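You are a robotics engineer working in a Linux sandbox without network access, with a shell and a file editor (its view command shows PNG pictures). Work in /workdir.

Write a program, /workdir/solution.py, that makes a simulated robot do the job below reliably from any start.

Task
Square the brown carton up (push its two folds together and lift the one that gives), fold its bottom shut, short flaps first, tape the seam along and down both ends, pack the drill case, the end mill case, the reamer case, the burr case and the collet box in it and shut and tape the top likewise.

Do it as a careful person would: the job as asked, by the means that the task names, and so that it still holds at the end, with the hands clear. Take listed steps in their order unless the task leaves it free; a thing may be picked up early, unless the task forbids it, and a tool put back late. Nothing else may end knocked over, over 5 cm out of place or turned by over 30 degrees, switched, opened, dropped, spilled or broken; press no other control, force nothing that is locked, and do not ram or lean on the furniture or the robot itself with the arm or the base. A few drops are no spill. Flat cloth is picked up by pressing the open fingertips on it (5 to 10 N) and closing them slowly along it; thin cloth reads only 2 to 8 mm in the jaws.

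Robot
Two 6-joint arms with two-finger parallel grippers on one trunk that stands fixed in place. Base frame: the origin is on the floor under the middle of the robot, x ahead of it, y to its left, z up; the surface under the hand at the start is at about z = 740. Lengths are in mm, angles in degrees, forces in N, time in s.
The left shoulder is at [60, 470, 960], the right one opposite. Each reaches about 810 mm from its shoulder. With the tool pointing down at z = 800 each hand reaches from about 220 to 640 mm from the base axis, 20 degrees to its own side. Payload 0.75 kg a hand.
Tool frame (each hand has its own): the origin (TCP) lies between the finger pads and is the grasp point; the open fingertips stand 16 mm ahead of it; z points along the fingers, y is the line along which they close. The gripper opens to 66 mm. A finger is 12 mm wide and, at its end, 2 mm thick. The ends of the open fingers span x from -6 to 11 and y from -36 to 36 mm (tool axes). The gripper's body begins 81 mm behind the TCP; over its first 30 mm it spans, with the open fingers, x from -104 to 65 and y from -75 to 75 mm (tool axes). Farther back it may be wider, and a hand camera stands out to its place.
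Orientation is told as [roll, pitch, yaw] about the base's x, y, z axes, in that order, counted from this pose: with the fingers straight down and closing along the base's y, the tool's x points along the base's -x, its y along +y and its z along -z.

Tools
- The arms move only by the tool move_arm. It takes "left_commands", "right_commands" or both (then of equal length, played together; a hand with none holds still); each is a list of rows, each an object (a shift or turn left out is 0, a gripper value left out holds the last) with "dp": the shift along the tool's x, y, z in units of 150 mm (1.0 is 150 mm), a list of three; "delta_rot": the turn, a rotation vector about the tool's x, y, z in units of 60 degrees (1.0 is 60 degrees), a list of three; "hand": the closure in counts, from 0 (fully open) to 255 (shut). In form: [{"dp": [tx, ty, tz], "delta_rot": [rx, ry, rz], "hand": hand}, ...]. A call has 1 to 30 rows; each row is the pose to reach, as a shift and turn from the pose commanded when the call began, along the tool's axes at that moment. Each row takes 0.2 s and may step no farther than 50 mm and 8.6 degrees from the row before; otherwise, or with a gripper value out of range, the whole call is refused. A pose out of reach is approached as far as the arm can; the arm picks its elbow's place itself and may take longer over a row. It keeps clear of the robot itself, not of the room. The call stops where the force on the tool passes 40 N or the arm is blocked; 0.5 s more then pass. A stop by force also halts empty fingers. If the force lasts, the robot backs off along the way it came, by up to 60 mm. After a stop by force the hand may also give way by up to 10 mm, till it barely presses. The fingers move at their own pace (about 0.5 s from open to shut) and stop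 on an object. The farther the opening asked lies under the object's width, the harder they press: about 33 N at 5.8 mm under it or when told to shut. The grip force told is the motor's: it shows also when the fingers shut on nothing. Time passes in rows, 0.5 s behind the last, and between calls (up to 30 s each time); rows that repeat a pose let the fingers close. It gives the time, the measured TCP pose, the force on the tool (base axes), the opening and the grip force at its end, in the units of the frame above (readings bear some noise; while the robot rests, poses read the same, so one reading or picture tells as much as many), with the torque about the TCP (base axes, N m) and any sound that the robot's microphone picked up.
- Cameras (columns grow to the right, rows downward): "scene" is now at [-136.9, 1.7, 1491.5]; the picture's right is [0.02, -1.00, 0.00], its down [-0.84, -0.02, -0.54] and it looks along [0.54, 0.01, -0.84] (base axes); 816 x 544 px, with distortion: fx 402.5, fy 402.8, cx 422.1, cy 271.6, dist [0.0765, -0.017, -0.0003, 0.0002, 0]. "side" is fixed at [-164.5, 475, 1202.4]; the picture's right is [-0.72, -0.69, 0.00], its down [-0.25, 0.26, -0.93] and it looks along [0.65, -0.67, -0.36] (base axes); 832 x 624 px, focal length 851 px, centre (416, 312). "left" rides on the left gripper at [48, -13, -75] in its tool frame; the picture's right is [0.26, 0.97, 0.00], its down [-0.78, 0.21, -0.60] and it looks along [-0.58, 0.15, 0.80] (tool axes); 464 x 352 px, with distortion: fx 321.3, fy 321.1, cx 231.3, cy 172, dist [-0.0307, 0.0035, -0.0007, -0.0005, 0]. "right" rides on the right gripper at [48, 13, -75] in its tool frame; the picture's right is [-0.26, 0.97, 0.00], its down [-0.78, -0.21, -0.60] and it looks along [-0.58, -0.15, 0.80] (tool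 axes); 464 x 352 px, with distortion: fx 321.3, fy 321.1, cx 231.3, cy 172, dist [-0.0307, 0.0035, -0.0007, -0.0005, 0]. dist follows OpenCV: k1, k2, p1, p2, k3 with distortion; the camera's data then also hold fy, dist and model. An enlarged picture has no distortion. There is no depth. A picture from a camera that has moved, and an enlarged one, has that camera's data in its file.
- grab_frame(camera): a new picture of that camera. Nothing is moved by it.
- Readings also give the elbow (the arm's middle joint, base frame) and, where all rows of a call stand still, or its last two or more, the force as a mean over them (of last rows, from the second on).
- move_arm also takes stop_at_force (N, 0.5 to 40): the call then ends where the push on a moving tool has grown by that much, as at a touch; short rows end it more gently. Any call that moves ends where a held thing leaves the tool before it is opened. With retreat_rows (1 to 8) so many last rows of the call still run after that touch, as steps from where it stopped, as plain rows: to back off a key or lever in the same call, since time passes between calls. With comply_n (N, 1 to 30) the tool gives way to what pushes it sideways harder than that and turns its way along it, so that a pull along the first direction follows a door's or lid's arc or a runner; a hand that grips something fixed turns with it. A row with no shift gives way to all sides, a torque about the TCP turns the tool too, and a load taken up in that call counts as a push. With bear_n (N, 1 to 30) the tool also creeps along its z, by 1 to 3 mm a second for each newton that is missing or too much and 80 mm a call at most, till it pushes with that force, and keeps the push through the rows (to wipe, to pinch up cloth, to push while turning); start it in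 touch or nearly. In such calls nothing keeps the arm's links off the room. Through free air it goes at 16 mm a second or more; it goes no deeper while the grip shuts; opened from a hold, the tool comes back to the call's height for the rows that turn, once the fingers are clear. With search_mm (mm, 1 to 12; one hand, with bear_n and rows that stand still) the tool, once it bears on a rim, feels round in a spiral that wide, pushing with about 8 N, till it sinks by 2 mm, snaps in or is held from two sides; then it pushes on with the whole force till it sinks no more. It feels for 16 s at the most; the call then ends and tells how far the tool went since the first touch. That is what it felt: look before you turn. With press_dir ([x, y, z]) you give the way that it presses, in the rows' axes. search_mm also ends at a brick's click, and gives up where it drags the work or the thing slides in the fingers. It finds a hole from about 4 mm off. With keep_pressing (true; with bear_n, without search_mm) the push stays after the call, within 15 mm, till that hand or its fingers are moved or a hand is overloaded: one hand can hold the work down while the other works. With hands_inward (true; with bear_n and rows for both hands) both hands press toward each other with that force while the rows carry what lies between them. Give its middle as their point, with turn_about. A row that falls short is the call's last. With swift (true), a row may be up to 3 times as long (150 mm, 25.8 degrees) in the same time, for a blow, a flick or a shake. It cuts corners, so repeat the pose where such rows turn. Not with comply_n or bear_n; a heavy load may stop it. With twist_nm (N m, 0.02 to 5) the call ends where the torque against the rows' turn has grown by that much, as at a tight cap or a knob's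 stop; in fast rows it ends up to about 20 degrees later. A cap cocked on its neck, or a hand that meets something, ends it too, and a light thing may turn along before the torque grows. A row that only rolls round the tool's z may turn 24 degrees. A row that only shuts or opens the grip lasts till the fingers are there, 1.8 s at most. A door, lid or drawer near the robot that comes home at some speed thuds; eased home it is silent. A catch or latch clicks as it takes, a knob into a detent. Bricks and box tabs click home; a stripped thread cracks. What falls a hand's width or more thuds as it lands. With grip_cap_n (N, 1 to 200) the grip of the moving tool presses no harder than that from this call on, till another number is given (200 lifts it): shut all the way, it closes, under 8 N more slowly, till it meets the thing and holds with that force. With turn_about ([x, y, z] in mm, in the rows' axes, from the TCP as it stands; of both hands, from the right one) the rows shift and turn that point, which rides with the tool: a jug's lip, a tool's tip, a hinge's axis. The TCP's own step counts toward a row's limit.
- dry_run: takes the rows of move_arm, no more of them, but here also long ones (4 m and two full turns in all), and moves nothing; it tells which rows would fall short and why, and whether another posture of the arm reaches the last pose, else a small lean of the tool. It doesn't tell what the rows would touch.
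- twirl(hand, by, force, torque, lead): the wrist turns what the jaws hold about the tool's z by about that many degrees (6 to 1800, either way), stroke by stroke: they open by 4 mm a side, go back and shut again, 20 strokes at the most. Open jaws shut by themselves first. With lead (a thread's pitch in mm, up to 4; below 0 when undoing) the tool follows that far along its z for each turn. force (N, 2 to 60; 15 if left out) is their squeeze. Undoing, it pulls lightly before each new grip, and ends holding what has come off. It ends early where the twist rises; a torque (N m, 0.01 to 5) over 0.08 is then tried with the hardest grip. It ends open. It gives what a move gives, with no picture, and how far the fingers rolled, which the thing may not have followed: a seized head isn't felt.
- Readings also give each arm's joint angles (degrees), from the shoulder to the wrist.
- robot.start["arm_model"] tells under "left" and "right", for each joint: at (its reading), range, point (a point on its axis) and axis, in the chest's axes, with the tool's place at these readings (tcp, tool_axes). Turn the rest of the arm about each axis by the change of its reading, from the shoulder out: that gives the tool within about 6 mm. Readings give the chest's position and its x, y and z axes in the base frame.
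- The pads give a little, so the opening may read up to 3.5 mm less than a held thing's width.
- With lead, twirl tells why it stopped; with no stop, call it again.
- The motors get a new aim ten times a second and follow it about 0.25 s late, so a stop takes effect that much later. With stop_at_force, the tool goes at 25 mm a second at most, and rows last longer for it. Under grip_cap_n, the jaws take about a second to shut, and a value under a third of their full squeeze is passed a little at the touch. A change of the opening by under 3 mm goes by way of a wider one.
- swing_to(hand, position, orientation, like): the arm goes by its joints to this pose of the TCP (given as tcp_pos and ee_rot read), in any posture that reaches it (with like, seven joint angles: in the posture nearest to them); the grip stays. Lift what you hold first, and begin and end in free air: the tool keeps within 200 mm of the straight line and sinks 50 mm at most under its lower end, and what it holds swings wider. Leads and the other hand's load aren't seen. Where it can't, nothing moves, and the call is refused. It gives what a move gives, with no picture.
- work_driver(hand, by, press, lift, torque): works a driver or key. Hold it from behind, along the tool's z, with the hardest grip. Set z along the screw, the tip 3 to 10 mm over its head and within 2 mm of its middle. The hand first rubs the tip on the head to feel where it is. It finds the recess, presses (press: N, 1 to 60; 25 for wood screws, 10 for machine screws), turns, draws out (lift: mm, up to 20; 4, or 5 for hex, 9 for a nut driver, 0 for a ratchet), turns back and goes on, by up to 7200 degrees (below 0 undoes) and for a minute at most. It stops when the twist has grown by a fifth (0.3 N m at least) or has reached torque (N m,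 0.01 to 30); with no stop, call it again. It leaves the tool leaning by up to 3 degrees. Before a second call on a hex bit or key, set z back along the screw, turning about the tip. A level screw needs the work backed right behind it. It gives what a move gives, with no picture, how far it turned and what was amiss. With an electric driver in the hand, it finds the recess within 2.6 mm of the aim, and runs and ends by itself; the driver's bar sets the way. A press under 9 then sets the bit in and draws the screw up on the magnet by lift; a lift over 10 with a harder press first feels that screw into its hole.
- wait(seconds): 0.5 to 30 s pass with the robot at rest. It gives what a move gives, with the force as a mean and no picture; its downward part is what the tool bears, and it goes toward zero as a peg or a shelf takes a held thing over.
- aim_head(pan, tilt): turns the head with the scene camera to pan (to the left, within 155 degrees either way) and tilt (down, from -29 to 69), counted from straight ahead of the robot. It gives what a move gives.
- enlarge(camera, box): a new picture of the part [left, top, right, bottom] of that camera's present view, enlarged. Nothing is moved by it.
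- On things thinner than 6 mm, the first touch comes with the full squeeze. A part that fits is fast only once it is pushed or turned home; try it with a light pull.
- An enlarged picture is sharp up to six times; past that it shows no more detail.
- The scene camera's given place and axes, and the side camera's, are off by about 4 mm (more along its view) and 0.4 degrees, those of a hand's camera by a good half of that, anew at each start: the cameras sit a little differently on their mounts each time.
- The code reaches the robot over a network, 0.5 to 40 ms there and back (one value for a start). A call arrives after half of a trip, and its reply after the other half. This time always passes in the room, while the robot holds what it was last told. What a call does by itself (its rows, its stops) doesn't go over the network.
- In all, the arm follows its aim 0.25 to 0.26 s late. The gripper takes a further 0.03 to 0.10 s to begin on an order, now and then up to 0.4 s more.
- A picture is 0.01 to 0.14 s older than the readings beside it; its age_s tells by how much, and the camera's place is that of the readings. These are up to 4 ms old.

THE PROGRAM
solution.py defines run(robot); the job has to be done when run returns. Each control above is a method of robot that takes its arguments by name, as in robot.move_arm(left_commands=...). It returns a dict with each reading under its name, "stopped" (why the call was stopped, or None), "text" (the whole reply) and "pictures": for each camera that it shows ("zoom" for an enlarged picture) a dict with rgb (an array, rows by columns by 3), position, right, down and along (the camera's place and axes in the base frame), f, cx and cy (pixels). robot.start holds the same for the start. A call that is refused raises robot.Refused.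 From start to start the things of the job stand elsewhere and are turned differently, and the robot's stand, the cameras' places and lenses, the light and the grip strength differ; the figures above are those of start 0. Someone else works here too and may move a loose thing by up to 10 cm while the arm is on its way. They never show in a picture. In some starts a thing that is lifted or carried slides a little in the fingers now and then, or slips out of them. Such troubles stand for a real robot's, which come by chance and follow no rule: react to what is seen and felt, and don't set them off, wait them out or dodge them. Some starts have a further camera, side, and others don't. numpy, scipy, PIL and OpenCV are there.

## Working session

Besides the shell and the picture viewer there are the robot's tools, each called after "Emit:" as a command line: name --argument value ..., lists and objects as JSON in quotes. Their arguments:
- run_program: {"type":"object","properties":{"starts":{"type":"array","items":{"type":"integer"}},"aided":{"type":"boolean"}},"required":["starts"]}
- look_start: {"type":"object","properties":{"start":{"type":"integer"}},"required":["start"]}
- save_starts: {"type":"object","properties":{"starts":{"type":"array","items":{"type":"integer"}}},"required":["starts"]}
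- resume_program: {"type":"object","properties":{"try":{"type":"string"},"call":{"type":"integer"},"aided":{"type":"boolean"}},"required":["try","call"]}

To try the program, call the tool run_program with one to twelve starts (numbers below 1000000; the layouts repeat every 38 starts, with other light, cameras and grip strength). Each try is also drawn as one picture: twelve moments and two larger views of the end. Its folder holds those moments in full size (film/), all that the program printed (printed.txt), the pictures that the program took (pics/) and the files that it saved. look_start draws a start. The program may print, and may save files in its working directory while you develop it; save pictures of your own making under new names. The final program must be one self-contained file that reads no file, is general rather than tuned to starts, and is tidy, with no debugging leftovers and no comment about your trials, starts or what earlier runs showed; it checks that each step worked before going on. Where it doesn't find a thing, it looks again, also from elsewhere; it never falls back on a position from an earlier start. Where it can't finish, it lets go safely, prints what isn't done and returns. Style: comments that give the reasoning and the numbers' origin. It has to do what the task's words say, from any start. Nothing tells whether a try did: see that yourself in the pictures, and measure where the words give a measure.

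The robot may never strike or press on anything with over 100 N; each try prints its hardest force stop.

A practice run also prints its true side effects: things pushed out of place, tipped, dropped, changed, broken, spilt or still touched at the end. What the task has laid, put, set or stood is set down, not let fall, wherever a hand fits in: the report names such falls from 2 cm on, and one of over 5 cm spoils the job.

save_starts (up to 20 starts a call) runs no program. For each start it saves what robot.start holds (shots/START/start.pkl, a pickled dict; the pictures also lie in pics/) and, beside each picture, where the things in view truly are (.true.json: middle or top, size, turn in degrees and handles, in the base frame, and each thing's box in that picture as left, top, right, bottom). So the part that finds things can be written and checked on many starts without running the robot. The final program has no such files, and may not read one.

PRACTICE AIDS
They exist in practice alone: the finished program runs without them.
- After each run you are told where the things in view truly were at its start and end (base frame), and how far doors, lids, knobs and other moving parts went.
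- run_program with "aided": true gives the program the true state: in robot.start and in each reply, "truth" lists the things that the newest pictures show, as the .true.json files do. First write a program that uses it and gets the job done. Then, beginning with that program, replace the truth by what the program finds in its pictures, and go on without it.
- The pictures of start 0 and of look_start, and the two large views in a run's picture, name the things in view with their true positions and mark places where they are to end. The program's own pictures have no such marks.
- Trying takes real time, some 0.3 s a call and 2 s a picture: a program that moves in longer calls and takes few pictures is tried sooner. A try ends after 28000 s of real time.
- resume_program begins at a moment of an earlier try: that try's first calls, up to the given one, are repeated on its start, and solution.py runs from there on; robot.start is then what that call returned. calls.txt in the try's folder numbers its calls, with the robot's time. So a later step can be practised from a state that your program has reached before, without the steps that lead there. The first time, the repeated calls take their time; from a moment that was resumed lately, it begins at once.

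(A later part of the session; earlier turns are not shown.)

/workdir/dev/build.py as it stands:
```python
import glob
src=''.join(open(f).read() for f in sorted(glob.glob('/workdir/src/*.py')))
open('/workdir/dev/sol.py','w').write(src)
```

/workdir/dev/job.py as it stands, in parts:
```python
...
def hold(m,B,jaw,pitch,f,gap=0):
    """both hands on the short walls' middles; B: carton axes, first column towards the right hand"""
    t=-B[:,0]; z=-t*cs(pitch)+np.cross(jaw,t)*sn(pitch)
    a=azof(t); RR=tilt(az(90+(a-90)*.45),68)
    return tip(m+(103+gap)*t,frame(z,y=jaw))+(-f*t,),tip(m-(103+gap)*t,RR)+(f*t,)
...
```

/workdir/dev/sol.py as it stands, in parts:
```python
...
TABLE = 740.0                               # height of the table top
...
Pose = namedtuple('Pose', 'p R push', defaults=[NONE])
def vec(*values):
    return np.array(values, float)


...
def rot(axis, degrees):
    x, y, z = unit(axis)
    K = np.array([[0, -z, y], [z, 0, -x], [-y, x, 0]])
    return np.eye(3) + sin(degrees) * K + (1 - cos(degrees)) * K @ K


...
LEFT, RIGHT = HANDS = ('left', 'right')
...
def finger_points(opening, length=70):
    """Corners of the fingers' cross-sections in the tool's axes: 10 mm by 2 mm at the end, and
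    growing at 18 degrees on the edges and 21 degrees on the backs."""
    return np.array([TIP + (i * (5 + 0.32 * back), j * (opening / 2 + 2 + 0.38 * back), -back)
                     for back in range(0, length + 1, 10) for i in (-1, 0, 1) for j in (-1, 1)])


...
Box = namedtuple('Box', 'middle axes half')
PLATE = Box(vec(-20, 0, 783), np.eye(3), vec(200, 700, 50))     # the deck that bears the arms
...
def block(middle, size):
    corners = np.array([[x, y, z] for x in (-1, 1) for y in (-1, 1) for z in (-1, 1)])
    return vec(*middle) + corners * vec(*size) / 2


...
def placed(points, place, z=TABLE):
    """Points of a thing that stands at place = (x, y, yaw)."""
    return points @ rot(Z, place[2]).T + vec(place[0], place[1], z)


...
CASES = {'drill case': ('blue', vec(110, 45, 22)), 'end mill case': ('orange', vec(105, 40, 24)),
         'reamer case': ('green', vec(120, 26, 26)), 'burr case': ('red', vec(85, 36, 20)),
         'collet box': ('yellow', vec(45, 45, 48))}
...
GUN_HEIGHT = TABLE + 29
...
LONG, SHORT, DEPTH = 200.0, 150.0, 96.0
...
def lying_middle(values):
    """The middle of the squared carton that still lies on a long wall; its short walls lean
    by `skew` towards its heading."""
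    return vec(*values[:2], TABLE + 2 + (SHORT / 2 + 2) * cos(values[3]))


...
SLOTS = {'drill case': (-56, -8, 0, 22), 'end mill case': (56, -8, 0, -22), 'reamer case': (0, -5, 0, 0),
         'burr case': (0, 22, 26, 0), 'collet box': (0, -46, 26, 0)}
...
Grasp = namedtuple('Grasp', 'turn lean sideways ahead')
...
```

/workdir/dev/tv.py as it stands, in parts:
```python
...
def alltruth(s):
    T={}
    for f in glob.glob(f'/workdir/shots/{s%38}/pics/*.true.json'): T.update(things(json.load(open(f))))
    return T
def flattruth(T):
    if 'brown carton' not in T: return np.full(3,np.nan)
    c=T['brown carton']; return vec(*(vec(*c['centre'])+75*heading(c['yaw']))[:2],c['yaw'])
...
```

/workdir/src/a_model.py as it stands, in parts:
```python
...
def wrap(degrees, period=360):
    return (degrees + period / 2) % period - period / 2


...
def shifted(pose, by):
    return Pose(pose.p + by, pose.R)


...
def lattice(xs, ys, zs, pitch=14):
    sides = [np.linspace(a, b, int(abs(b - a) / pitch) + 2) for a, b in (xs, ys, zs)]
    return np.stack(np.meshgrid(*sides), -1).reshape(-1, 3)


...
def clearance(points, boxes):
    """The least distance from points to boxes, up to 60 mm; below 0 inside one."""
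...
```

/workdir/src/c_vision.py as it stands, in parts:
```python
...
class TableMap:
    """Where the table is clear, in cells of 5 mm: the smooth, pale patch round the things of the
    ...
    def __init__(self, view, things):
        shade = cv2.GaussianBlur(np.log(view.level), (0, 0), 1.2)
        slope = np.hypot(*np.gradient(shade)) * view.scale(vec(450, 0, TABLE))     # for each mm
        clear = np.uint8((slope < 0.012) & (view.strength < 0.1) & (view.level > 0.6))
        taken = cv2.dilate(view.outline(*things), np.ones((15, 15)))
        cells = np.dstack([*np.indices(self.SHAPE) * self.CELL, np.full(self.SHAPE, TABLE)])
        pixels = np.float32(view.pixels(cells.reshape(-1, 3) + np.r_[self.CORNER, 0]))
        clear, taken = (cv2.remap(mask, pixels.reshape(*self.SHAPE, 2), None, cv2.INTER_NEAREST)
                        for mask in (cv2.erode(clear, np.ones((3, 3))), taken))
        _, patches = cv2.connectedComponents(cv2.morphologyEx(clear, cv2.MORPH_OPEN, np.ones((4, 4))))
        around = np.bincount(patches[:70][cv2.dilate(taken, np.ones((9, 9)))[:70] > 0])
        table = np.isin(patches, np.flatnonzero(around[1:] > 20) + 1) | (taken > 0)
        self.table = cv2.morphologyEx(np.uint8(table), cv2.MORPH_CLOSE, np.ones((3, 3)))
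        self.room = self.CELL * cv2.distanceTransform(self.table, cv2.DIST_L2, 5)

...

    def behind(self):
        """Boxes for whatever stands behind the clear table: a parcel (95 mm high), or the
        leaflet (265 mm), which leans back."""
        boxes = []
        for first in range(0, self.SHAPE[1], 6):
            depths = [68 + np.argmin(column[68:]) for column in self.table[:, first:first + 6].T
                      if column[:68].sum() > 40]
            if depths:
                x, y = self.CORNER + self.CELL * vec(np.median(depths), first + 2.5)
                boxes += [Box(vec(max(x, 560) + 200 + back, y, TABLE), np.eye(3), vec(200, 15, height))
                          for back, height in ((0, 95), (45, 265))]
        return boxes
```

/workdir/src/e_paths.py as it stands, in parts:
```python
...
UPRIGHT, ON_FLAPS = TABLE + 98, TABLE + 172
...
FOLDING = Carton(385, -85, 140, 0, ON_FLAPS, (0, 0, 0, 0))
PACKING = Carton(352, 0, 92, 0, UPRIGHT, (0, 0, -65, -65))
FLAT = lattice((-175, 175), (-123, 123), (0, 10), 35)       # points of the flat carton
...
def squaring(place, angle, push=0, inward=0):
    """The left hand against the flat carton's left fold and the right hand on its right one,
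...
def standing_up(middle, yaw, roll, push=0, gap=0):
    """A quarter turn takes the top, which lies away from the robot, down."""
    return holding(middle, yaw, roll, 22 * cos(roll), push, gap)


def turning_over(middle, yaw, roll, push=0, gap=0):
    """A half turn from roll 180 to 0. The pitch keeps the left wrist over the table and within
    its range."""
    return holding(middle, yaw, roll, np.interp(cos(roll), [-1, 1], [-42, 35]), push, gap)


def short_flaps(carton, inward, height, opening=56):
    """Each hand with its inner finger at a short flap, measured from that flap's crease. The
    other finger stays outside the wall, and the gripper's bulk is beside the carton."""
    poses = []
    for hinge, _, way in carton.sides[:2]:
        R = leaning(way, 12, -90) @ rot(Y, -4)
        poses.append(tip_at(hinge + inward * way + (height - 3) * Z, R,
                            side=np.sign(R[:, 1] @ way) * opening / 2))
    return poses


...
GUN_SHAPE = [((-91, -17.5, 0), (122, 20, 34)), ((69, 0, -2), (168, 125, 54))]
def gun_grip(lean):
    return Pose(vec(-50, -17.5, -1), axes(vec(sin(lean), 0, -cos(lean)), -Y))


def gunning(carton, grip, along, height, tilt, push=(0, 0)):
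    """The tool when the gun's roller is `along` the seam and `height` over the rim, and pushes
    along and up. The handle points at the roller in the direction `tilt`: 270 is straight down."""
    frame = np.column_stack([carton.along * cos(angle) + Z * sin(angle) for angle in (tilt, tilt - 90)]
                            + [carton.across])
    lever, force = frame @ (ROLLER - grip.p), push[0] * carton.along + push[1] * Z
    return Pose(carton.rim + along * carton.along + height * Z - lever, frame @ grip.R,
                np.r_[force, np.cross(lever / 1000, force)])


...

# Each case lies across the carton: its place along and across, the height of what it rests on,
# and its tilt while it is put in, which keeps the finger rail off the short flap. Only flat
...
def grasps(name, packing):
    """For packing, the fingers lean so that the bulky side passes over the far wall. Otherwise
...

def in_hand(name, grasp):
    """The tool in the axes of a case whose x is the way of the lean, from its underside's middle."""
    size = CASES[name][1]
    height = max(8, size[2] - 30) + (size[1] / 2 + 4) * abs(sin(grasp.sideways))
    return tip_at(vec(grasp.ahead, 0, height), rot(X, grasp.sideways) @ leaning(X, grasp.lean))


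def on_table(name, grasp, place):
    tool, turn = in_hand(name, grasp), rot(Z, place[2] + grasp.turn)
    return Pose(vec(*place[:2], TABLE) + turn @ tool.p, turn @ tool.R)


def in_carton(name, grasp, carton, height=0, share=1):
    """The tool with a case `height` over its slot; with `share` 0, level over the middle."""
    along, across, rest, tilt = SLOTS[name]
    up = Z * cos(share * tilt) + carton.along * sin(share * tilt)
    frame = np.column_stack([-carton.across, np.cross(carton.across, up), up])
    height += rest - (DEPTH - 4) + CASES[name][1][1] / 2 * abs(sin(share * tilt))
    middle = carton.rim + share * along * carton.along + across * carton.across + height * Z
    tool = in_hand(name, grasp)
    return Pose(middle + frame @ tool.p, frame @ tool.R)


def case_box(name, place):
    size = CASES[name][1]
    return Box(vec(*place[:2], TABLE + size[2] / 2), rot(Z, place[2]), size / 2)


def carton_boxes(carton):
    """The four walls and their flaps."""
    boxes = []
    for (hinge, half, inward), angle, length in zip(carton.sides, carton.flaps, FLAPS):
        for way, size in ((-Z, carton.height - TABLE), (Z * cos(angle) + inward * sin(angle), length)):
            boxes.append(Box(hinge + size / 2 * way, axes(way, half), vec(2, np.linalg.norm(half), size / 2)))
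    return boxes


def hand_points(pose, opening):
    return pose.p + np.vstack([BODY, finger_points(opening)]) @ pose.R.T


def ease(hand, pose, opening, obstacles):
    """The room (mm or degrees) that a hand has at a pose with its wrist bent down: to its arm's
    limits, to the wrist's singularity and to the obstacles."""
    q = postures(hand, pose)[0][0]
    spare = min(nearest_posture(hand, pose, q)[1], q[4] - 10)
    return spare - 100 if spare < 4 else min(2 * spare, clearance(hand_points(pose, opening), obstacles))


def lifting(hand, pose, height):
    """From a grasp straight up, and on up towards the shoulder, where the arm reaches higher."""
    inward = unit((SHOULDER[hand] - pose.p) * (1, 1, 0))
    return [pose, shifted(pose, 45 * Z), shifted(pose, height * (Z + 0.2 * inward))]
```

```bash
cd /workdir; sed -i 's/R = leaning(way, 12, -90) @ rot(Y, -4)/R = leaning(way, 12, 90) @ rot(Y, -4)/' src/e_paths.py
cat > src/f_plan.py <<'E'


# ---------------------------------------------------------------------------------------------
# Planning

def gun_boxes(place):
    return [Box(placed(vec(*middle), place, GUN_HEIGHT), rot(Z, place[2]), vec(*size) / 2)
            for middle, size in GUN_SHAPE]


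def flat_sweep(places):
    """Points that the flat carton passes when it is dragged through places."""
    return np.vstack([placed(FLAT, a + k * (b - a)) for a, b in zip(places, places[1:])
                      for k in np.linspace(0, 1, 7)])


def plan_drag(start, obstacles):
    """Places that take the flat carton to where it is squared, with its left fold to the left.
    It is turned where there is room, and kept to the right as far as the gun lets the right
    hand work there, since that leaves more of the table to the cases."""
    start, best = vec(*start[:2], wrap(start[2] + 90) - 90), (-np.inf, None)
    for end in (vec(x, y, -90) for y in range(-250, -124, 25) for x in (400, 380, 420, 440)):
        right = squaring(end, 0)[1]
        room = min(clearance(hand_points(shifted(right, -22 * Y + 4 * Z), 0), obstacles),
                   clearance(placed(FLAT, end), obstacles), 25)
        cost = 0.04 * (end[1] + 250) + 0.03 * abs(end[0] - 400)
        for share in (0.5, 1, 0) if room - cost > best[0] else ():
            via = (start + share * (end - start))[:2]
            places = [start, vec(*via, start[2]), vec(*via, -90), end]
            score = min(room, clearance(flat_sweep(places), obstacles) + 15) - cost
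            best = max(best, (score, places), key=lambda option: option[0])
    return best[1]


def traffic(drag):
    """Points under the height of the tallest case that the carton or a hand will pass."""
    lying = lying_middle(vec(*drag[-1][:2], 0, 0)) + 75 * Y
    cartons = [FOLDING._replace(height=UPRIGHT), PACKING]
    pairs = [squaring(drag[-1], angle) for angle in (0, 90)]
    pairs += [standing_up(lying, 90, 0, gap=gap) for gap in (0, 25)]
    pairs += [turning_over(carton.rim - DEPTH / 2 * Z, carton.yaw, 0, gap=gap)
              for carton in cartons for gap in (0, 25)]
    points = [hand_points(pose, 60) for pair in pairs for pose in pair] + [flat_sweep(drag)]
    points += [placed(lattice((-105, 105), (-80, 80), (0, 40), 25), vec(*cartons[0][:3]) * k
                      + vec(*cartons[1][:3]) * (1 - k)) for k in (0, 0.5, 1)]
    points = np.vstack(points)
    return points[points[:, 2] < TABLE + 70]


class Layout:
    """The cases on the table, and how to hold them and where to put them out of the way."""

    def __init__(self, table, fixed, passing):
        self.table, self.fixed, self.passing, self.cases = table, fixed, passing, {}

    def others(self, name):
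        return [case_box(other, place) for other, place in self.cases.items() if other != name]

    def room_for(self, name, place):
        """How far (mm) a case there is from the traffic, the table's edge and other things; the
        fingers need 12 mm of the room between cases."""
        size = CASES[name][1]
        points = placed(lattice((-size[0] / 2, size[0] / 2), (-size[1] / 2, size[1] / 2), (0, 0)), place)
        room = min(self.table.room_at(points) + 8, clearance(points, self.others(name)) - 12)
        return room if room < 0 else min(room, clearance(self.passing, [case_box(name, place)]) - 8)

    def packing(self, name, place, carton):
        """The room, hand and grasp that are best for taking a case from a place into the carton."""
        walls, width = carton_boxes(carton), CASES[name][1][1]
        obstacles, best = walls + self.fixed + self.others(name), (-np.inf, None, None)
        for grasp in grasps(name, packing=True):
            for hand in HANDS:
                path = lifting(hand, on_table(name, grasp, place), 190)
                path += [in_carton(name, grasp, carton, *how) for how in ((175, 0), (40, 1), (0, 1))]
                room = 15
                for pose, opening in zip(path, [width + 16] * 3 + [width + 6] * 3):
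                    room = room if room <= best[0] else min(room, ease(hand, pose, opening, obstacles))
                best = max(best, (room, hand, grasp), key=lambda option: option[0])
        return best

    def merit(self, name, place):
        """Over 0 where a case may stay until it is packed."""
        room = self.room_for(name, place)
        return room if room < 0 else min(room, self.packing(name, place, PACKING)[0] + 2)

    def holds(self, name, place, options, obstacles):
        """Those pairs of hand and grasp that serve at a place, each with its room."""
        width = CASES[name][1][1]
        for hand, grasp in options:
            room = 12
            for pose in lifting(hand, on_table(name, grasp, place), 100)[::2]:
                room = room if room < -50 else min(room, ease(hand, pose, width + 16, obstacles))
            if room > -4:
                yield room - 0.1 * abs(grasp.lean) - 0.5 * abs(grasp.sideways) - 0.1 * abs(grasp.ahead), hand, grasp

    def parking(self, name):
        """The hand, grasp and place for moving a case out of the way, or None. The far left is
        filled first. If only the right hand reaches the case, that puts it near for the left."""
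        obstacles = self.fixed + self.others(name)
        options = [(hand, grasp) for grasp in grasps(name, packing=False) for hand in HANDS]
        here = sorted(self.holds(name, self.cases[name], options, obstacles), key=lambda hold: -hold[0])
        options = [hold[1:] for hold in here if hold[1] == LEFT][:6]
        if options:
            places = [vec(x, y, yaw) for yaw in (90, 135, 0, 45) for x in range(590, 240, -15)
                      for y in range(400, 100, -15)]
            judge, enough = self.merit, 12
        else:
            options = [hold[1:] for hold in here][:6]
            places = [vec(x, y, yaw) for yaw in (0, 45, 90, 135) for x in range(400, 520, 20)
                      for y in range(20, -120, -20)]
            judge, enough = self.relay_room, 12
        best = (0, None)
        for place in places:
            if best[0] >= enough:
                break
            if judge == self.relay_room or self.room_for(name, place) > best[0]:
                merit = judge(name, place)
                for turned in (place, place + (0, 0, 180)) if merit > best[0] else ():
                    for _, hand, grasp in self.holds(name, turned, options, obstacles):
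                        best = max(best, (merit, (hand, grasp, turned)), key=lambda option: option[0])
        return best[1]

    def relay_room(self, name, place):
        size = CASES[name][1]
        points = placed(lattice((-size[0] / 2, size[0] / 2), (-size[1] / 2, size[1] / 2), (0, 0)), place)
        return clearance(points, self.fixed + self.others(name)) - 12
E
python3 dev/build.py; cat > dev/t8.py <<'E'
from tv import *
class FakeMap:
    def __init__(s,left,far): s.left,s.far=left,far
    def room_at(s,P): return max(0,min(s.left-P[:,1].max(),P[:,0].min()-245,s.far-P[:,0].max()))
for s in (map(int,sys.argv[1:]) if sys.argv[1:] else range(38)):
    T=alltruth(s); f=flattruth(T); t0=time.time()
    if np.isnan(f[0]): f=vec(400,-330,-90)
    C={n:vec(*T[n]['centre'][:2],T[n]['yaw']) for n in CASES}; P=np.vstack([placed(block((0,0,0),CASES[n][1]),p) for n,p in C.items()])
    far=max(P[:,0].max()+15,600); M=FakeMap(max(235,P[:,1].max()+20),far)
    fixed=[PLATE]+[Box(vec(far+200+b,0,740),np.eye(3),vec(200,900,h)) for b,h in((0,95),(45,265))]
    drag=plan_drag(f,fixed); L=Layout(M,fixed,traffic(drag)); L.cases=C; out=[]
    flat=[Box(vec(*f[:2],745),rot(Z,f[2]),vec(175,123,5))]
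    for it in range(10):
        bad=[n for n in C if L.merit(n,C[n])<0]; L.fixed=fixed+flat
        for n in sorted(bad,key=lambda n:-C[n][1]):
            m=L.parking(n)
            if m: C[n]=m[2]; out.append(f'{n[0]}{m[0][0].upper()}{m[1].lean}/{m[1].sideways}>{np.int32(m[2])}'.replace(' ',',').replace(',,',',')); break
        else: break
        L.fixed=fixed
    print(s,'%.0fs'%(time.time()-t0),int(M.left),' '.join(out),'BAD '+str(bad) if bad else '')
E
cd dev; timeout 550 python3 t8.py
```

```text
(no output)
```

```bash
cd /workdir/dev; timeout 100 python3 -u -m cProfile -s cumtime t8.py 0 | head -30 | cut -c1-170
```

```text
(no output)
```

```bash
cd /workdir/dev; cat > t9.py <<'E'
from tv import *
import timeit
class FakeMap:
    def __init__(s,left,far): s.left,s.far=left,far
    def room_at(s,P): return max(0,min(s.left-P[:,1].max(),P[:,0].min()-245,s.far-P[:,0].max()))
T=alltruth(0); f=flattruth(T); C={n:vec(*T[n]['centre'][:2],T[n]['yaw']) for n in CASES}
fixed=[PLATE]+[Box(vec(660+200+b,0,740),np.eye(3),vec(200,900,h)) for b,h in((0,95),(45,265))]
t=time.time(); drag=plan_drag(f,fixed); print(time.time()-t,drag); L=Layout(FakeMap(300,660),fixed,traffic(drag)); L.cases=C; print(len(L.passing))
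for n in C:
    t=time.time(); r=L.room_for(n,C[n]); t1=time.time(); p=L.packing(n,vec(420,230,90),PACKING); print(n,r,p,t1-t,time.time()-t1)
    for g in grasps(n,True)[:4]:
        W=carton_boxes(PACKING); print('    ',g,[[round(ease(h,in_carton(n,g,PACKING,*how),CASES[n][1][1]+6,W+fixed)) for how in ((175,0),(40,1),(0,1))] for h in HANDS])
E
timeout 100 python3 -u t9.py
```

```text
0.05232882499694824 [array([ 455.4, -351.3,  -82. ]), array([ 427.7, -300.6,  -82. ]), array([ 427.7, -300.6,  -90. ]), array([ 400., -250.,  -90.])]
6490
drill case -15.770250432638797 (np.float64(-0.6229512018927359), 'left', Grasp(turn=0, lean=10, sideways=0, ahead=25)) 0.002500295639038086 0.08886384963989258
     Grasp(turn=0, lean=20, sideways=0, ahead=25) [[60, 6, 6], [60, 6, 6]]
     Grasp(turn=0, lean=15, sideways=0, ahead=25) [[57, 8, 8], [58, 8, 8]]
     Grasp(turn=0, lean=25, sideways=0, ahead=25) [[60, 4, 4], [60, 4, 4]]
     Grasp(turn=0, lean=10, sideways=0, ahead=25) [[48, 9, 9], [48, 9, 9]]
end mill case -13.05334368289266 (np.float64(-0.49211131128537744), 'left', Grasp(turn=0, lean=10, sideways=0, ahead=25)) 0.002602815628051758 0.08737730979919434
     Grasp(turn=0, lean=20, sideways=0, ahead=25) [[60, 6, 6], [60, 6, 6]]
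     Grasp(turn=0, lean=15, sideways=0, ahead=25) [[57, 8, 8], [58, 8, 8]]
     Grasp(turn=0, lean=25, sideways=0, ahead=25) [[60, 4, 4], [60, 4, 4]]
     Grasp(turn=0, lean=10, sideways=0, ahead=25) [[48, 9, 9], [48, 9, 9]]
reamer case -18.0 (np.float64(-8.86824088833464), 'left', Grasp(turn=0, lean=10, sideways=0, ahead=25)) 0.002629518508911133 0.13908886909484863
     Grasp(turn=0, lean=20, sideways=0, ahead=25) [[60, 23, 10], [60, 23, 10]]
     Grasp(turn=0, lean=15, sideways=0, ahead=25) [[58, 25, 18], [59, 25, 18]]
     Grasp(turn=0, lean=25, sideways=0, ahead=25) [[60, 15, 4], [60, 15, 4]]
     Grasp(turn=0, lean=10, sideways=0, ahead=25) [[51, 25, 25], [52, 25, 25]]
burr case 22.910572390082052 (np.float64(-0.38743939879948996), 'left', Grasp(turn=0, lean=10, sideways=0, ahead=25)) 0.00261688232421875 0.08886528015136719
     Grasp(turn=0, lean=20, sideways=0, ahead=25) [[60, 25, 0], [60, 25, 0]]
     Grasp(turn=0, lean=15, sideways=0, ahead=25) [[60, 25, 5], [60, 25, 5]]
     Grasp(turn=0, lean=25, sideways=0, ahead=25) [[60, 23, -1], [60, 23, -1]]
     Grasp(turn=0, lean=10, sideways=0, ahead=25) [[58, 25, 14], [60, 25, 14]]
collet box 44.971356372092515 (15, 'left', Grasp(turn=0, lean=20, sideways=0, ahead=np.float64(5.5))) 0.002446413040161133 0.07730627059936523
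     Grasp(turn=0, lean=20, sideways=0, ahead=np.float64(5.5)) [[47, 19, 19], [49, 19, 19]]
     Grasp(turn=0, lean=15, sideways=0, ahead=np.float64(5.5)) [[26, 19, 17], [27, 19, 17]]
     Grasp(turn=0, lean=25, sideways=0, ahead=np.float64(5.5)) [[60, 19, 19], [60, 19, 19]]
     Grasp(turn=0, lean=10, sideways=0, ahead=np.float64(5.5)) [[-97, 17, 12], [-98, 17, 12]]
```

```bash
cd /workdir/dev; cat > t9.py <<'E'
from tv import *
import sol
parts={'rail':lattice((-30, 30), (-75, 75), (-75, -100),5),'cam':lattice((40, 65), (-26, 26), (-70, -90),5),'mount':lattice((-40, -110), (-22, 22), (-100, -150),5),'wrist':lattice((-28, 28), (-28, 28), (-100, -225), 6)}
for fl in (-55,):
  C=PACKING._replace(flaps=(0,0,fl,fl)); W=carton_boxes(C); nm='Lw Lf Rw Rf Nw Nf Fw Ff'.split()
  for n in CASES:
    sz=CASES[n][1]; P=dict(parts,fing=finger_points(sz[1]+8)); res=[]; s0=SLOTS[n]
    for lean in (5,10,15,20,25):
      for ahead in ((10,18,25,32) if sz[0]>50 else (0,5,10)):
        for tilt in ((20,24,28) if s0[3] else (0,)):
          sol.SLOTS[n]=s0[:3]+(np.sign(s0[3])*tilt,); g=Grasp(0,lean,0,ahead); w=[]
          for how in ((40,1),(0,1)):
            p=in_carton(n,g,C,*how)
            w+=[(round(clearance(p.p+Q@p.R.T,[b])),k,m) for k,Q in P.items() for b,m in zip(W,nm)]
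          res.append((min(w)[0],lean,ahead,tilt,sorted(set(w))[:3]))
    sol.SLOTS[n]=s0; print(n); [print('   ',r) for r in sorted(res,key=lambda r:-r[0])[:5]]
E
timeout 500 python3 -u t9.py
```

```text
drill case
    (17, 20, 32, 28, [(17, 'rail', 'Rf'), (18, 'mount', 'Ff'), (20, 'cam', 'Nw')])
    (14, 15, 18, 28, [(14, 'cam', 'Nw'), (15, 'cam', 'Nf'), (15, 'mount', 'Ff')])
    (14, 25, 32, 28, [(14, 'cam', 'Nw'), (15, 'cam', 'Nf'), (15, 'rail', 'Rf')])
    (13, 20, 25, 28, [(13, 'cam', 'Nw'), (14, 'cam', 'Nf'), (17, 'rail', 'Rf')])
    (12, 15, 18, 24, [(12, 'rail', 'Rf'), (14, 'cam', 'Nw'), (15, 'cam', 'Nf')])
end mill case
    (17, 20, 32, 28, [(17, 'rail', 'Lf'), (18, 'mount', 'Ff'), (20, 'cam', 'Nw')])
    (14, 15, 18, 28, [(14, 'cam', 'Nw'), (14, 'mount', 'Ff'), (15, 'cam', 'Nf')])
    (14, 25, 32, 28, [(14, 'cam', 'Nw'), (15, 'cam', 'Nf'), (15, 'rail', 'Lf')])
    (13, 20, 25, 28, [(13, 'cam', 'Nw'), (14, 'cam', 'Nf'), (17, 'rail', 'Lf')])
    (12, 15, 18, 24, [(12, 'rail', 'Lf'), (14, 'cam', 'Nw'), (15, 'cam', 'Nf')])
reamer case
    (22, 15, 32, 0, [(22, 'mount', 'Ff'), (25, 'cam', 'Nw'), (25, 'rail', 'Lf')])
    (18, 10, 18, 0, [(18, 'mount', 'Ff'), (20, 'cam', 'Nf'), (20, 'cam', 'Nw')])
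    (18, 15, 25, 0, [(18, 'cam', 'Nw'), (19, 'cam', 'Nf'), (25, 'rail', 'Lf')])
    (17, 20, 32, 0, [(17, 'cam', 'Nw'), (20, 'cam', 'Nf'), (25, 'rail', 'Lf')])
    (14, 10, 25, 0, [(14, 'mount', 'Ff'), (25, 'rail', 'Lf'), (25, 'rail', 'Lw')])
burr case
    (25, 5, 32, 0, [(25, 'rail', 'Lf'), (25, 'rail', 'Rf'), (26, 'cam', 'Nf')])
    (22, 5, 25, 0, [(22, 'cam', 'Nf'), (24, 'cam', 'Nw'), (25, 'rail', 'Lf')])
    (18, 5, 18, 0, [(18, 'cam', 'Nf'), (22, 'cam', 'Nw'), (25, 'rail', 'Lf')])
    (17, 10, 32, 0, [(17, 'cam', 'Nf'), (18, 'cam', 'Nw'), (25, 'rail', 'Lf')])
    (14, 5, 10, 0, [(14, 'cam', 'Nf'), (22, 'cam', 'Nw'), (25, 'rail', 'Lf')])
collet box
    (24, 20, 0, 0, [(24, 'fing', 'Fw'), (25, 'rail', 'Lf'), (25, 'rail', 'Rf')])
    (24, 25, 0, 0, [(24, 'fing', 'Fw'), (25, 'rail', 'Lf'), (25, 'rail', 'Rf')])
    (22, 15, 0, 0, [(22, 'fing', 'Fw'), (23, 'fing', 'Ff'), (24, 'fing', 'Fw')])
    (19, 20, 5, 0, [(19, 'fing', 'Fw'), (21, 'fing', 'Ff'), (23, 'fing', 'Ff')])
    (19, 25, 5, 0, [(19, 'fing', 'Fw'), (22, 'fing', 'Ff'), (25, 'rail', 'Lf')])
```

```bash
cd /workdir; python3 - <<'E'
s=open('src/e_paths.py').read()
a=s.index("# Each case lies across"); b=s.index("def in_hand")
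s=s[:a]+'''# Each case lies across the carton. Its place along and across, and the height of what it rests
# on: only flat cases lie at the ends, where the short flaps have to be bent down to stay shut.
# Then its tilt while it is put in, and the fingers' lean and place ahead of its middle: with
# these the gripper's rail, camera and mount pass the walls and flaps by 13 mm or more.
Slot = namedtuple('Slot', 'along across rest tilt lean ahead')
SLOTS = {'drill case': Slot(-56, -8, 0, 26, 18, 26), 'end mill case': Slot(56, -8, 0, -26, 18, 26),
         'reamer case': Slot(0, -5, 0, 0, 12, 24), 'burr case': Slot(0, 22, 26, 0, 6, 22),
         'collet box': Slot(0, -46, 26, 0, 18, 0)}

# A way to hold a case: the turn from the case's length to the way in which the fingers lean,
# that lean and one to the side, and how far they are ahead of its middle.
Grasp = namedtuple('Grasp', 'turn lean sideways ahead')


def grasps(name, packing):
    """When a case is only moved on the table, the fingers may lean until the camera nears it."""
    size, slot = CASES[name][1], SLOTS[name]
    turns = range(0, 360, 90 if size[0] == size[1] else 180)
    if packing:
        return [Grasp(turn, slot.lean, 0, slot.ahead) for turn in turns]
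    return [Grasp(turn, lean, sideways, ahead) for sideways in (0, -8, 8, -16, 16)
            for ahead in {0, -slot.ahead, slot.ahead} for lean in range(-20, 51, 10) for turn in turns]


'''+s[b:]
s=s.replace("along, across, rest, tilt = SLOTS[name]","along, across, rest, tilt = SLOTS[name][:4]")
s=s.replace('''def carton_boxes''','''def footprint(name, place):
    length, width, _ = CASES[name][1] / 2
    return placed(lattice((-length, length), (-width, width), (0, 0))[::2], place)


def carton_boxes''')
open('src/e_paths.py','w').write(s)
s=open('src/f_plan.py').read()
a=s.index("    points = np.vstack(points)")
s=s[:a]+'''    points = np.vstack(points)
    return np.unique(8 * np.round(points[points[:, 2] < TABLE + 70] / 8), axis=0)


class Layout:
    """The cases on the table: how to hold them, and where to put them out of the way. Each
    choice is rated by its least room (mm), up to what is ample."""
    AMPLE = 12

    def __init__(self, table, fixed, passing):
        self.table, self.fixed, self.passing, self.cases = table, fixed, passing, {}

    def others(self, name):
        return [case_box(other, place) for other, place in self.cases.items() if other != name]

    def free(self, name, place, need=0):
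        """The room round a case at a place, less the 12 mm that a finger takes beside it."""
        points = footprint(name, place)
        room = min(self.AMPLE, self.table.room_at(points) + 6 if self.table.room_at(points) else -1)
        return room if room <= need else min(room, clearance(points, self.others(name)) - 12)

    def packing(self, name, place, carton):
        """The room, hand and grasp that are best for taking a case from a place into the carton."""
        obstacles = carton_boxes(carton) + self.fixed + self.others(name)
        options = []
        for grasp in grasps(name, packing=True):
            for hand in HANDS:
                room = self.AMPLE
                for pose in lifting(hand, on_table(name, grasp, place), 190):
                    room = room if room < -50 else min(room, ease(hand, pose, CASES[name][1][1] + 16, obstacles))
                options.append((room, hand, grasp))
        return max(options, key=lambda option: option[0])

    def stay(self, name, place, need=0):
        """Over 0 where a case is out of the way and can be packed from."""
        room = clearance(self.passing, [case_box(name, place)]) - 10
        return room if room <= need else min(room, self.packing(name, place, PACKING)[0] + 3)

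    def holds(self, name, place, options):
        """Those pairs of hand and grasp that serve at a place, the best and plainest first."""
        obstacles, rated = self.fixed + self.others(name), []
        for hand, grasp in options:
            room = self.AMPLE
            for pose in lifting(hand, on_table(name, grasp, place), 100)[::2]:
                room = room if room < -50 else min(room, ease(hand, pose, CASES[name][1][1] + 16, obstacles))
            if room > -4:
                rated.append((np.abs(grasp[1:]) @ (0.1, 0.5, 0.1) - room, hand, grasp))
        return [option[1:] for option in sorted(rated)]

    def parking(self, name):
        """The hand, grasp and place for moving a case out of the way, or None. The far left is
        filled first. If only the right hand reaches the case, that puts it near for the left."""
        here = self.holds(name, self.cases[name],
                          [(hand, grasp) for grasp in grasps(name, packing=False) for hand in HANDS])
        relay = all(hand == RIGHT for hand, _ in here)
        options = [option for option in here if relay or option[0] == LEFT][:8]
        xs, ys = (range(400, 520, 15), range(20, -130, -15)) if relay else (range(590, 240, -15), range(400, 100, -15))
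        best, move = 0, None
        for place in (vec(x, y, yaw) for yaw in (90, 135, 0, 45) for x in xs for y in ys):
            room = self.free(name, place, best)
            if room > best:
                room = min(room, clearance(footprint(name, place), self.fixed) - 12 if relay
                           else self.stay(name, place, best))
            for turned in (place, place + (0, 0, 180)) if room > best else ():
                for hand, grasp in self.holds(name, turned, options)[:1]:
                    best, move = room, (hand, grasp, turned)
            if best >= self.AMPLE:
                break
        return move
'''
open('src/f_plan.py','w').write(s)
E
python3 dev/build.py; cd dev; sed -i 's/L.merit(n,C\[n\])/L.stay(n,C[n])/' t8.py; timeout 280 python3 -u t8.py
```

```text
0 6s 252 bL30/0>[575,190,270] eL0/0>[395,190,270] dL0/-8>[320,190,270] rR10/0>[400,20,90] rL0/0>[260,190,270] 
1 3s 235 dL-10/0>[590,205,180] rR40/-8>[400,20,270] rL0/0>[440,205,180] 
2 2s 393 cL0/0>[590,355,270] rL-10/0>[530,310,270] 
3 1s 424 eL-10/0>[590,355,270] 
4 8s 235 bL0/0>[515,175,270] eL0/0>[410,205,180] rL30/-8>[335,145,180] BAD ['drill case']
5 5s 286 cL0/0>[545,130,270] eL0/0>[440,220,270] dL0/0>[365,220,270] rL50/16>[290,220,270] 
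6 5s 291 cL0/0>[590,250,270] bL20/0>[560,160,90] eL0/0>[485,220,270] rR30/8>[460,20,270] rL10/0>[275,220,270] 
7 3s 361 bL30/8>[575,205,270] rL10/0>[350,295,315] 
8 9s 235 eL0/0>[530,175,270] bL0/8>[455,175,270] cL40/-8>[590,205,270] rL20/0>[350,205,180] dL0/0>[365,145,180] 
9 10s 235 cL20/0>[590,205,270] eL10/0>[350,205,180] dR-10/0>[400,20,270] dL-10/0>[515,175,315] rR-10/8>[400,20,270] rL0/0>[335,145,180] 
10 4s 352 bL20/0>[590,235,270] dL0/0>[410,280,270] rL40/0>[350,190,270] 
11 2s 317 bL30/0>[590,250,270] dL0/0>[290,250,270] 
12 8s 235 dL0/0>[530,160,270] eL0/0>[425,205,180] cL40/8>[455,145,270] rR-10/0>[400,20,270] rL0/0>[305,175,225] bR-10/-8>[400,20,270] BAD ['burr case']
13 3s 299 eL0/0>[500,235,270] bL30/0>[425,250,270] dL0/0>[350,235,270] 
14 4s 235 dL0/0>[395,205,180] eL40/0>[290,175,270] bL30/0>[515,115,225] 
15 8s 235 cL0/0>[560,205,270] eL0/0>[470,175,270] bL30/0>[395,175,270] rR-10/0>[400,20,270] rL0/0>[305,175,225] dR-10/0>[400,20,270] BAD ['drill case']
16 8s 235 eL0/0>[410,205,180] bL10/16>[305,175,90] dL0/0>[395,145,180] rL20/0>[545,220,,0] 
17 6s 235 eL-10/0>[545,205,,0] cL-10/0>[560,145,270] eL10/0>[530,205,,0] BAD ['drill case']
18 5s 242 eL0/0>[560,175,270] cL30/8>[485,205,270] rL-20/0>[395,175,225] dL0/0>[470,115,315] 
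19 4s 282 rL-10/-16>[275,205,270] eL-10/0>[575,130,180] dR40/0>[400,20,270] dL0/0>[380,250,180] 
20 3s 366 bL0/0>[425,310,270] rL0/0>[275,250,270] 
21 3s 419 eL0/-8>[560,355,270] bL10/0>[545,145,270] rL0/0>[500,340,270] 
22 2s 379 dL0/0>[410,205,270] cL40/0>[275,340,270] 
23 5s 235 eL10/0>[575,175,270] dL0/-8>[485,160,270] cL30/0>[275,205,180] BAD ['reamer case']
24 4s 257 eL0/0>[350,190,270] dL0/0>[275,190,270] bL30/16>[515,115,,0] 
25 7s 235 eL-10/0>[590,175,315] bR-10/0>[400,20,270] bL10/0>[425,175,270] dL20/-8>[320,205,180] rR10/-16>[400,20,90] rL0/0>[320,145,180] 
26 2s 370 dL20/0>[590,295,270] cL0/0>[515,340,270] bL30/0>[440,310,270] 
27 4s 370 bL-20/8>[545,310,270] eL0/0>[545,175,270] rL-20/0>[410,205,270] cL0/0>[470,175,270] 
28 8s 235 eL0/0>[560,175,270] cL0/0>[485,205,270] dL20/0>[380,205,180] rR10/-16>[400,20,90] rL-10/0>[440,145,180] 
29 4s 265 rL0/0>[515,190,270] dL0/0>[440,190,270] bR30/16>[400,20,90] bL0/0>[365,205,270] 
30 4s 250 eL0/0>[275,190,270] dL-10/16>[545,220,,0] BAD ['reamer case']
31 6s 235 eL-10/0>[530,205,180] dL0/0>[395,205,180] bR10/0>[400,20,90] bL0/0>[290,175,270] rL0/16>[440,145,180] 
32 4s 253 bL0/8>[575,205,270] cL30/0>[590,115,90] dL0/0>[500,190,270] rR0/16>[400,20,270] rL0/0>[320,190,225] 
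33 0s 372  
34 1s 396 rL20/0>[590,205,270] 
35 3s 350 cL0/0>[590,235,270] dL0/0>[395,280,270] rL30/0>[530,190,90] 
36 6s 235 eL10/16>[560,175,270] rL0/0>[455,205,180] bL0/0>[350,175,270] dL30/-8>[290,175,270] cL20/0>[485,145,270] 
37 7s 245 bL10/0>[575,190,270] eL0/0>[320,205,180] dL20/-8>[500,160,270] rR40/8>[400,20,270] rL0/0>[335,145,180] 
```

```bash
cd /workdir; python3 - <<'E'
s=open('src/c_vision.py').read()
a=s.index("        self.room = self.CELL"); b=s.index("    def behind(self)")
s=s[:a]+'''
    def cells(self, points):
        cells = np.int32(np.round((points[:, :2] - self.CORNER) / self.CELL))
        return tuple(np.clip(cells, 0, np.subtract(self.SHAPE, 1)).T)

    def room(self, passing):
        """For each cell, the distance to the end of the clear table or to what passes over it."""
        busy = np.zeros_like(self.table)
        busy[self.cells(passing)] = 1
        free = self.table & ~cv2.morphologyEx(busy, cv2.MORPH_CLOSE, np.ones((9, 9)))
        return self.CELL * cv2.distanceTransform(free, cv2.DIST_L2, 5)

'''+s[b:]
open('src/c_vision.py','w').write(s)
s=open('src/e_paths.py').read()
a=s.index("def case_box"); b=s.index("def carton_boxes")
s=s[:a]+'''def case_box(name, place, beside=0):
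    size = CASES[name][1]
    return Box(vec(*place[:2], TABLE + size[2] / 2), rot(Z, place[2]), size / 2 + beside * Y)


def footprint(name, place, beside=0):
    half = CASES[name][1] * (0.5, 0.5, 0) + beside * Y
    return placed(half * [(x, y, 0) for x in (-1, -0.66, -0.33, 0, 0.33, 0.66, 1) for y in (-1, 0, 1)], place)


'''+s[b:]
open('src/e_paths.py','w').write(s)
s=open('src/f_plan.py').read()
a=s.index("def traffic")
s=s[:a]+'''def traffic(drag, gun):
    """Points that the carton, the gun or a hand will pass near the table."""
    lying = lying_middle(vec(*drag[-1][:2], 0, 0)) + 75 * Y
    cartons = [FOLDING._replace(height=UPRIGHT), PACKING]
    pairs = [squaring(drag[-1], angle) for angle in (0, 90)]
    pairs += [standing_up(lying, 90, 0, gap=gap) for gap in (0, 25)]
    pairs += [turning_over(carton.rim - DEPTH / 2 * Z, carton.yaw, 0, gap=gap)
              for carton in cartons for gap in (0, 25)]
    points = [hand_points(pose, 60) for pair in pairs for pose in pair]
    points += [flat_sweep(drag), hand_points(on_gun(gun), 60)]
    points += [placed(lattice(*np.c_[np.subtract(middle, size), np.add(middle, size)] / 2
                              + np.c_[middle, middle] / 2), gun, GUN_HEIGHT) for middle, size in GUN_SHAPE]
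    points += [placed(lattice((-105, 105), (-80, 80), (0, 0)), vec(*cartons[0][:3]) * k
                      + vec(*cartons[1][:3]) * (1 - k)) for k in (0, 0.5, 1)]
    return np.vstack(points)


class Layout:
    """The cases on the table: how to hold them, and where to put them out of the way. Each
    choice is rated by its least room (mm), up to what is ample."""
    AMPLE = 8
    FINGER = 14                             # what an open finger takes up beside a case
    SIDES = {LEFT: range(400, -60, -15), RIGHT: range(-760, -400, 15)}

    def __init__(self, table, fixed, passing):
        self.table, self.fixed, self.cases = table, fixed, {}
        self.room = {name: table.room(passing[passing[:, 2] < TABLE + size[2] + 15])
                     for name, (_, size) in CASES.items()}

    def others(self, name, beside=0):
        return [case_box(other, place, beside) for other, place in self.cases.items() if other != name]

    def aside(self, name, place):
        return self.room[name][self.table.cells(footprint(name, place))].min() - 12

    def apart(self, name, place):
        return min(clearance(footprint(name, place, self.FINGER), self.fixed + self.others(name)),
                   clearance(footprint(name, place), self.others(name, self.FINGER)))

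    def packable(self, name, place):
        return self.packing(name, place, PACKING)[0] + 3

    def in_the_way(self):
        """The cases that have to be moved, the leftmost first."""
        return [name for name, place in sorted(self.cases.items(), key=lambda item: -item[1][1])
                if self.aside(name, place) < -3 or self.packable(name, place) < 0]

    def hold_room(self, name, place, hand, grasp, obstacles, height):
        room = self.AMPLE
        for pose in lifting(hand, on_table(name, grasp, place), height):
            room = room if room < -50 else min(room, ease(hand, pose, CASES[name][1][1] + 16, obstacles))
        return room

    def packing(self, name, place, carton):
        """The room, hand and grasp that are best for taking a case from a place into the carton."""
        obstacles = carton_boxes(carton) + self.fixed + self.others(name)
        return max(((self.hold_room(name, place, hand, grasp, obstacles, 190), hand, grasp)
                    for hand in HANDS for grasp in grasps(name, packing=True)), key=lambda option: option[0])

    def holds(self, name, place, hand, options):
        """Those grasps that serve at a place, the roomiest and plainest first."""
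        obstacles = self.fixed + self.others(name)
        rooms = {grasp: self.hold_room(name, place, hand, grasp, obstacles, 100) for grasp in options}
        return sorted((grasp for grasp in options if rooms[grasp] > -4),
                      key=lambda grasp: np.abs(grasp[1:]) @ (0.1, 0.5, 0.1) - rooms[grasp])

    def best_place(self, name, hand, options, xs, ys, tests):
        best, move = 0, None
        for place in (vec(x, y, yaw) for yaw in (90, 0, 135, 45) for x in xs for y in ys):
            room = self.AMPLE
            for test in tests:
                room = room if room <= best else min(room, test(name, place))
            for turned in (place, place + (0, 0, 180)) if room > best else ():
                for grasp in self.holds(name, turned, hand, options)[:1]:
                    best, move = room, (hand, grasp, turned)
        return move

    def parking(self, name):
        """The hand, grasp and place for moving a case out of the way, or None. Each hand fills
        its own side from the far corner on; failing that it puts the case within the other's reach."""
        holds = {hand: self.holds(name, self.cases[name], hand, grasps(name, packing=False))[:8]
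                 for hand in HANDS}
        searches = [(hand, range(590, 240, -15), self.SIDES[hand], (self.aside, self.apart, self.packable))
                    for hand in HANDS if holds[hand]]
        if len(searches) == 1:
            searches.append((searches[0][0], range(400, 480, 15), (0, -15, 15, -30, 30), (self.apart,)))
        moves = (self.best_place(name, hand, holds[hand], *where) for hand, *where in searches)
        return next(filter(None, moves), None)
'''
s=s.replace('''    points += [placed(lattice(*np.c_[np.subtract(middle, size), np.add(middle, size)] / 2
                              + np.c_[middle, middle] / 2), gun, GUN_HEIGHT) for middle, size in GUN_SHAPE]
''','''    points += [placed(lattice(*block(*part)[[0, -1]].T), gun, GUN_HEIGHT) for part in GUN_SHAPE]
''')
open('src/f_plan.py','w').write(s)
s=open('src/e_paths.py').read()
s=s.replace('''def gunning(''','''def on_gun(place, lean=46):
    """The tool on the gun that lies at a place. Once lifted, the gun sags to a lean of 50."""
    grip = gun_grip(lean)
    return Pose(placed(grip.p, place, GUN_HEIGHT), rot(Z, place[2]) @ grip.R)


def gunning(''')
open('src/e_paths.py','w').write(s)
E
python3 dev/build.py; cd dev; cat > t8.py <<'E'
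from tv import *
for s in (map(int,sys.argv[1:]) if sys.argv[1:] else range(38)):
    T=alltruth(s); f=flattruth(T); t0=time.time()
    if np.isnan(f[0]): f=vec(400,-330,-90)
    C={n:vec(*T[n]['centre'][:2],T[n]['yaw']) for n in CASES}; P=np.vstack([placed(block((0,0,0),CASES[n][1]),p) for n,p in C.items()])
    far=max(P[:,0].max()+15,600); left=max(235,P[:,1].max()+20); M=TableMap.__new__(TableMap); M.table=np.zeros(M.SHAPE,np.uint8); M.table[8:int((far-200)/5),8:int((left+800)/5)]=1
    g=vec(420,f[1]-290,10)
    fixed=[PLATE]+gun_boxes(g)+[Box(vec(far+200+b,0,740),np.eye(3),vec(200,900,h)) for b,h in((0,95),(45,265))]
    drag=plan_drag(f,fixed); L=Layout(M,fixed,traffic(drag,g)); L.cases=C; out=[]
    flat=[Box(vec(*f[:2],745),rot(Z,f[2]),vec(175,123,5))]
    for it in range(10):
        bad=L.in_the_way(); L.fixed=fixed+flat
        for n in bad:
            m=L.parking(n)
            if m: C[n]=m[2]; out.append(f'{n[0]}{m[0][0].upper()}>'+','.join(str(int(v)) for v in m[2][:2])); break
        else: break
        L.fixed=fixed
    print(s,'%.0fs'%(time.time()-t0),int(left),int(drag[-1][1]),' '.join(out),'BAD '+str(bad) if bad else '')
E
timeout 400 python3 -u t8.py
```

```text
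0 7s 252 -225 bL>575,190 eL>365,205 dL>530,100 rR>290,-580 
1 6s 235 -125 eL>530,190 bL>305,190 dR>560,-685 rR>500,-685 
2 3s 393 -200 cL>590,340 rL>530,295 
3 3s 424 -175 eL>590,340 rL>590,205 
4 5s 235 -225 eL>515,160 rL>410,190 dR>320,-565 
5 5s 286 -125 cL>590,145 eL>335,205 dL>470,145 rL>275,205 
6 5s 291 -125 dL>575,205 cL>575,115 bL>500,220 eL>335,220 rR>575,-685 
7 4s 361 -125 dL>575,205 bL>500,295 rL>515,175 
8 14s 235 -250 eL>530,160 bL>440,190 cL>545,70 rL>320,190 dL>470,70 
9 9s 235 -250 eL>545,160 dR>290,-610 rR>400,0 rL>350,190 
10 5s 352 -225 bL>590,235 dL>410,265 rL>350,265 
11 4s 317 -125 bL>590,250 dL>290,235 
12 10s 235 -200 dL>530,160 eL>425,190 cL>545,70 rR>530,-730 bR>290,-580 
13 6s 299 -225 eL>500,220 bL>425,220 dL>350,220 
14 8s 235 -200 dL>410,190 eL>500,55 bL>305,190 
15 14s 235 -250 cL>545,190 eL>440,190 bL>335,190 rR>320,-610 dR>400,0 dL>530,115 
16 10s 235 -200 eL>410,190 bL>305,190 dL>530,85 rR>530,-730 
17 8s 235 -250 eL>530,85 cL>560,190 dR>290,-505 
18 10s 242 -200 eL>575,160 cL>500,190 rL>395,175 dL>500,40 
19 6s 282 -125 bL>545,130 rL>485,190 eL>335,205 dR>575,-685 
20 4s 366 -125 bL>545,160 rL>410,280 
21 6s 419 -225 eL>560,340 bL>545,160 rL>500,325 
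22 5s 379 -200 dL>410,205 cL>455,325 
23 11s 235 -250 eL>575,160 dL>500,160 cL>545,70 BAD ['reamer case']
24 9s 257 -225 eL>335,205 dL>515,115 bL>305,145 
25 8s 235 -225 eL>410,190 bR>335,-550 dL>590,160 rR>275,-580 
26 6s 370 -125 dL>590,295 eL>515,295 cL>500,115 bL>440,310 
27 9s 370 -200 bL>545,310 eL>545,175 rL>410,220 cL>470,190 
28 9s 235 -250 eL>560,160 cL>485,190 dL>380,190 rR>560,-505 
29 5s 265 -175 rL>515,175 dL>320,190 bR>335,-520 
30 8s 250 -150 bL>335,190 eL>515,205 dL>275,175 rL>515,85 
31 9s 235 -250 eL>530,190 dL>410,190 bR>290,-610 rL>470,85 
32 8s 253 -200 eL>485,175 bL>575,190 cL>575,115 dL>380,205 rR>590,-460 
33 4s 372 -125 eL>575,295 dL>365,295 
34 1s 396 -175 rL>590,205 
35 7s 350 -175 eL>590,205 cL>515,235 dL>485,145 rL>425,265 
36 14s 235 -250 eL>560,160 rL>455,190 bL>335,190 dL>530,55 cL>500,-5 
37 9s 245 -150 cL>590,190 bL>515,175 eL>500,85 dL>335,175 rR>290,-520 
```

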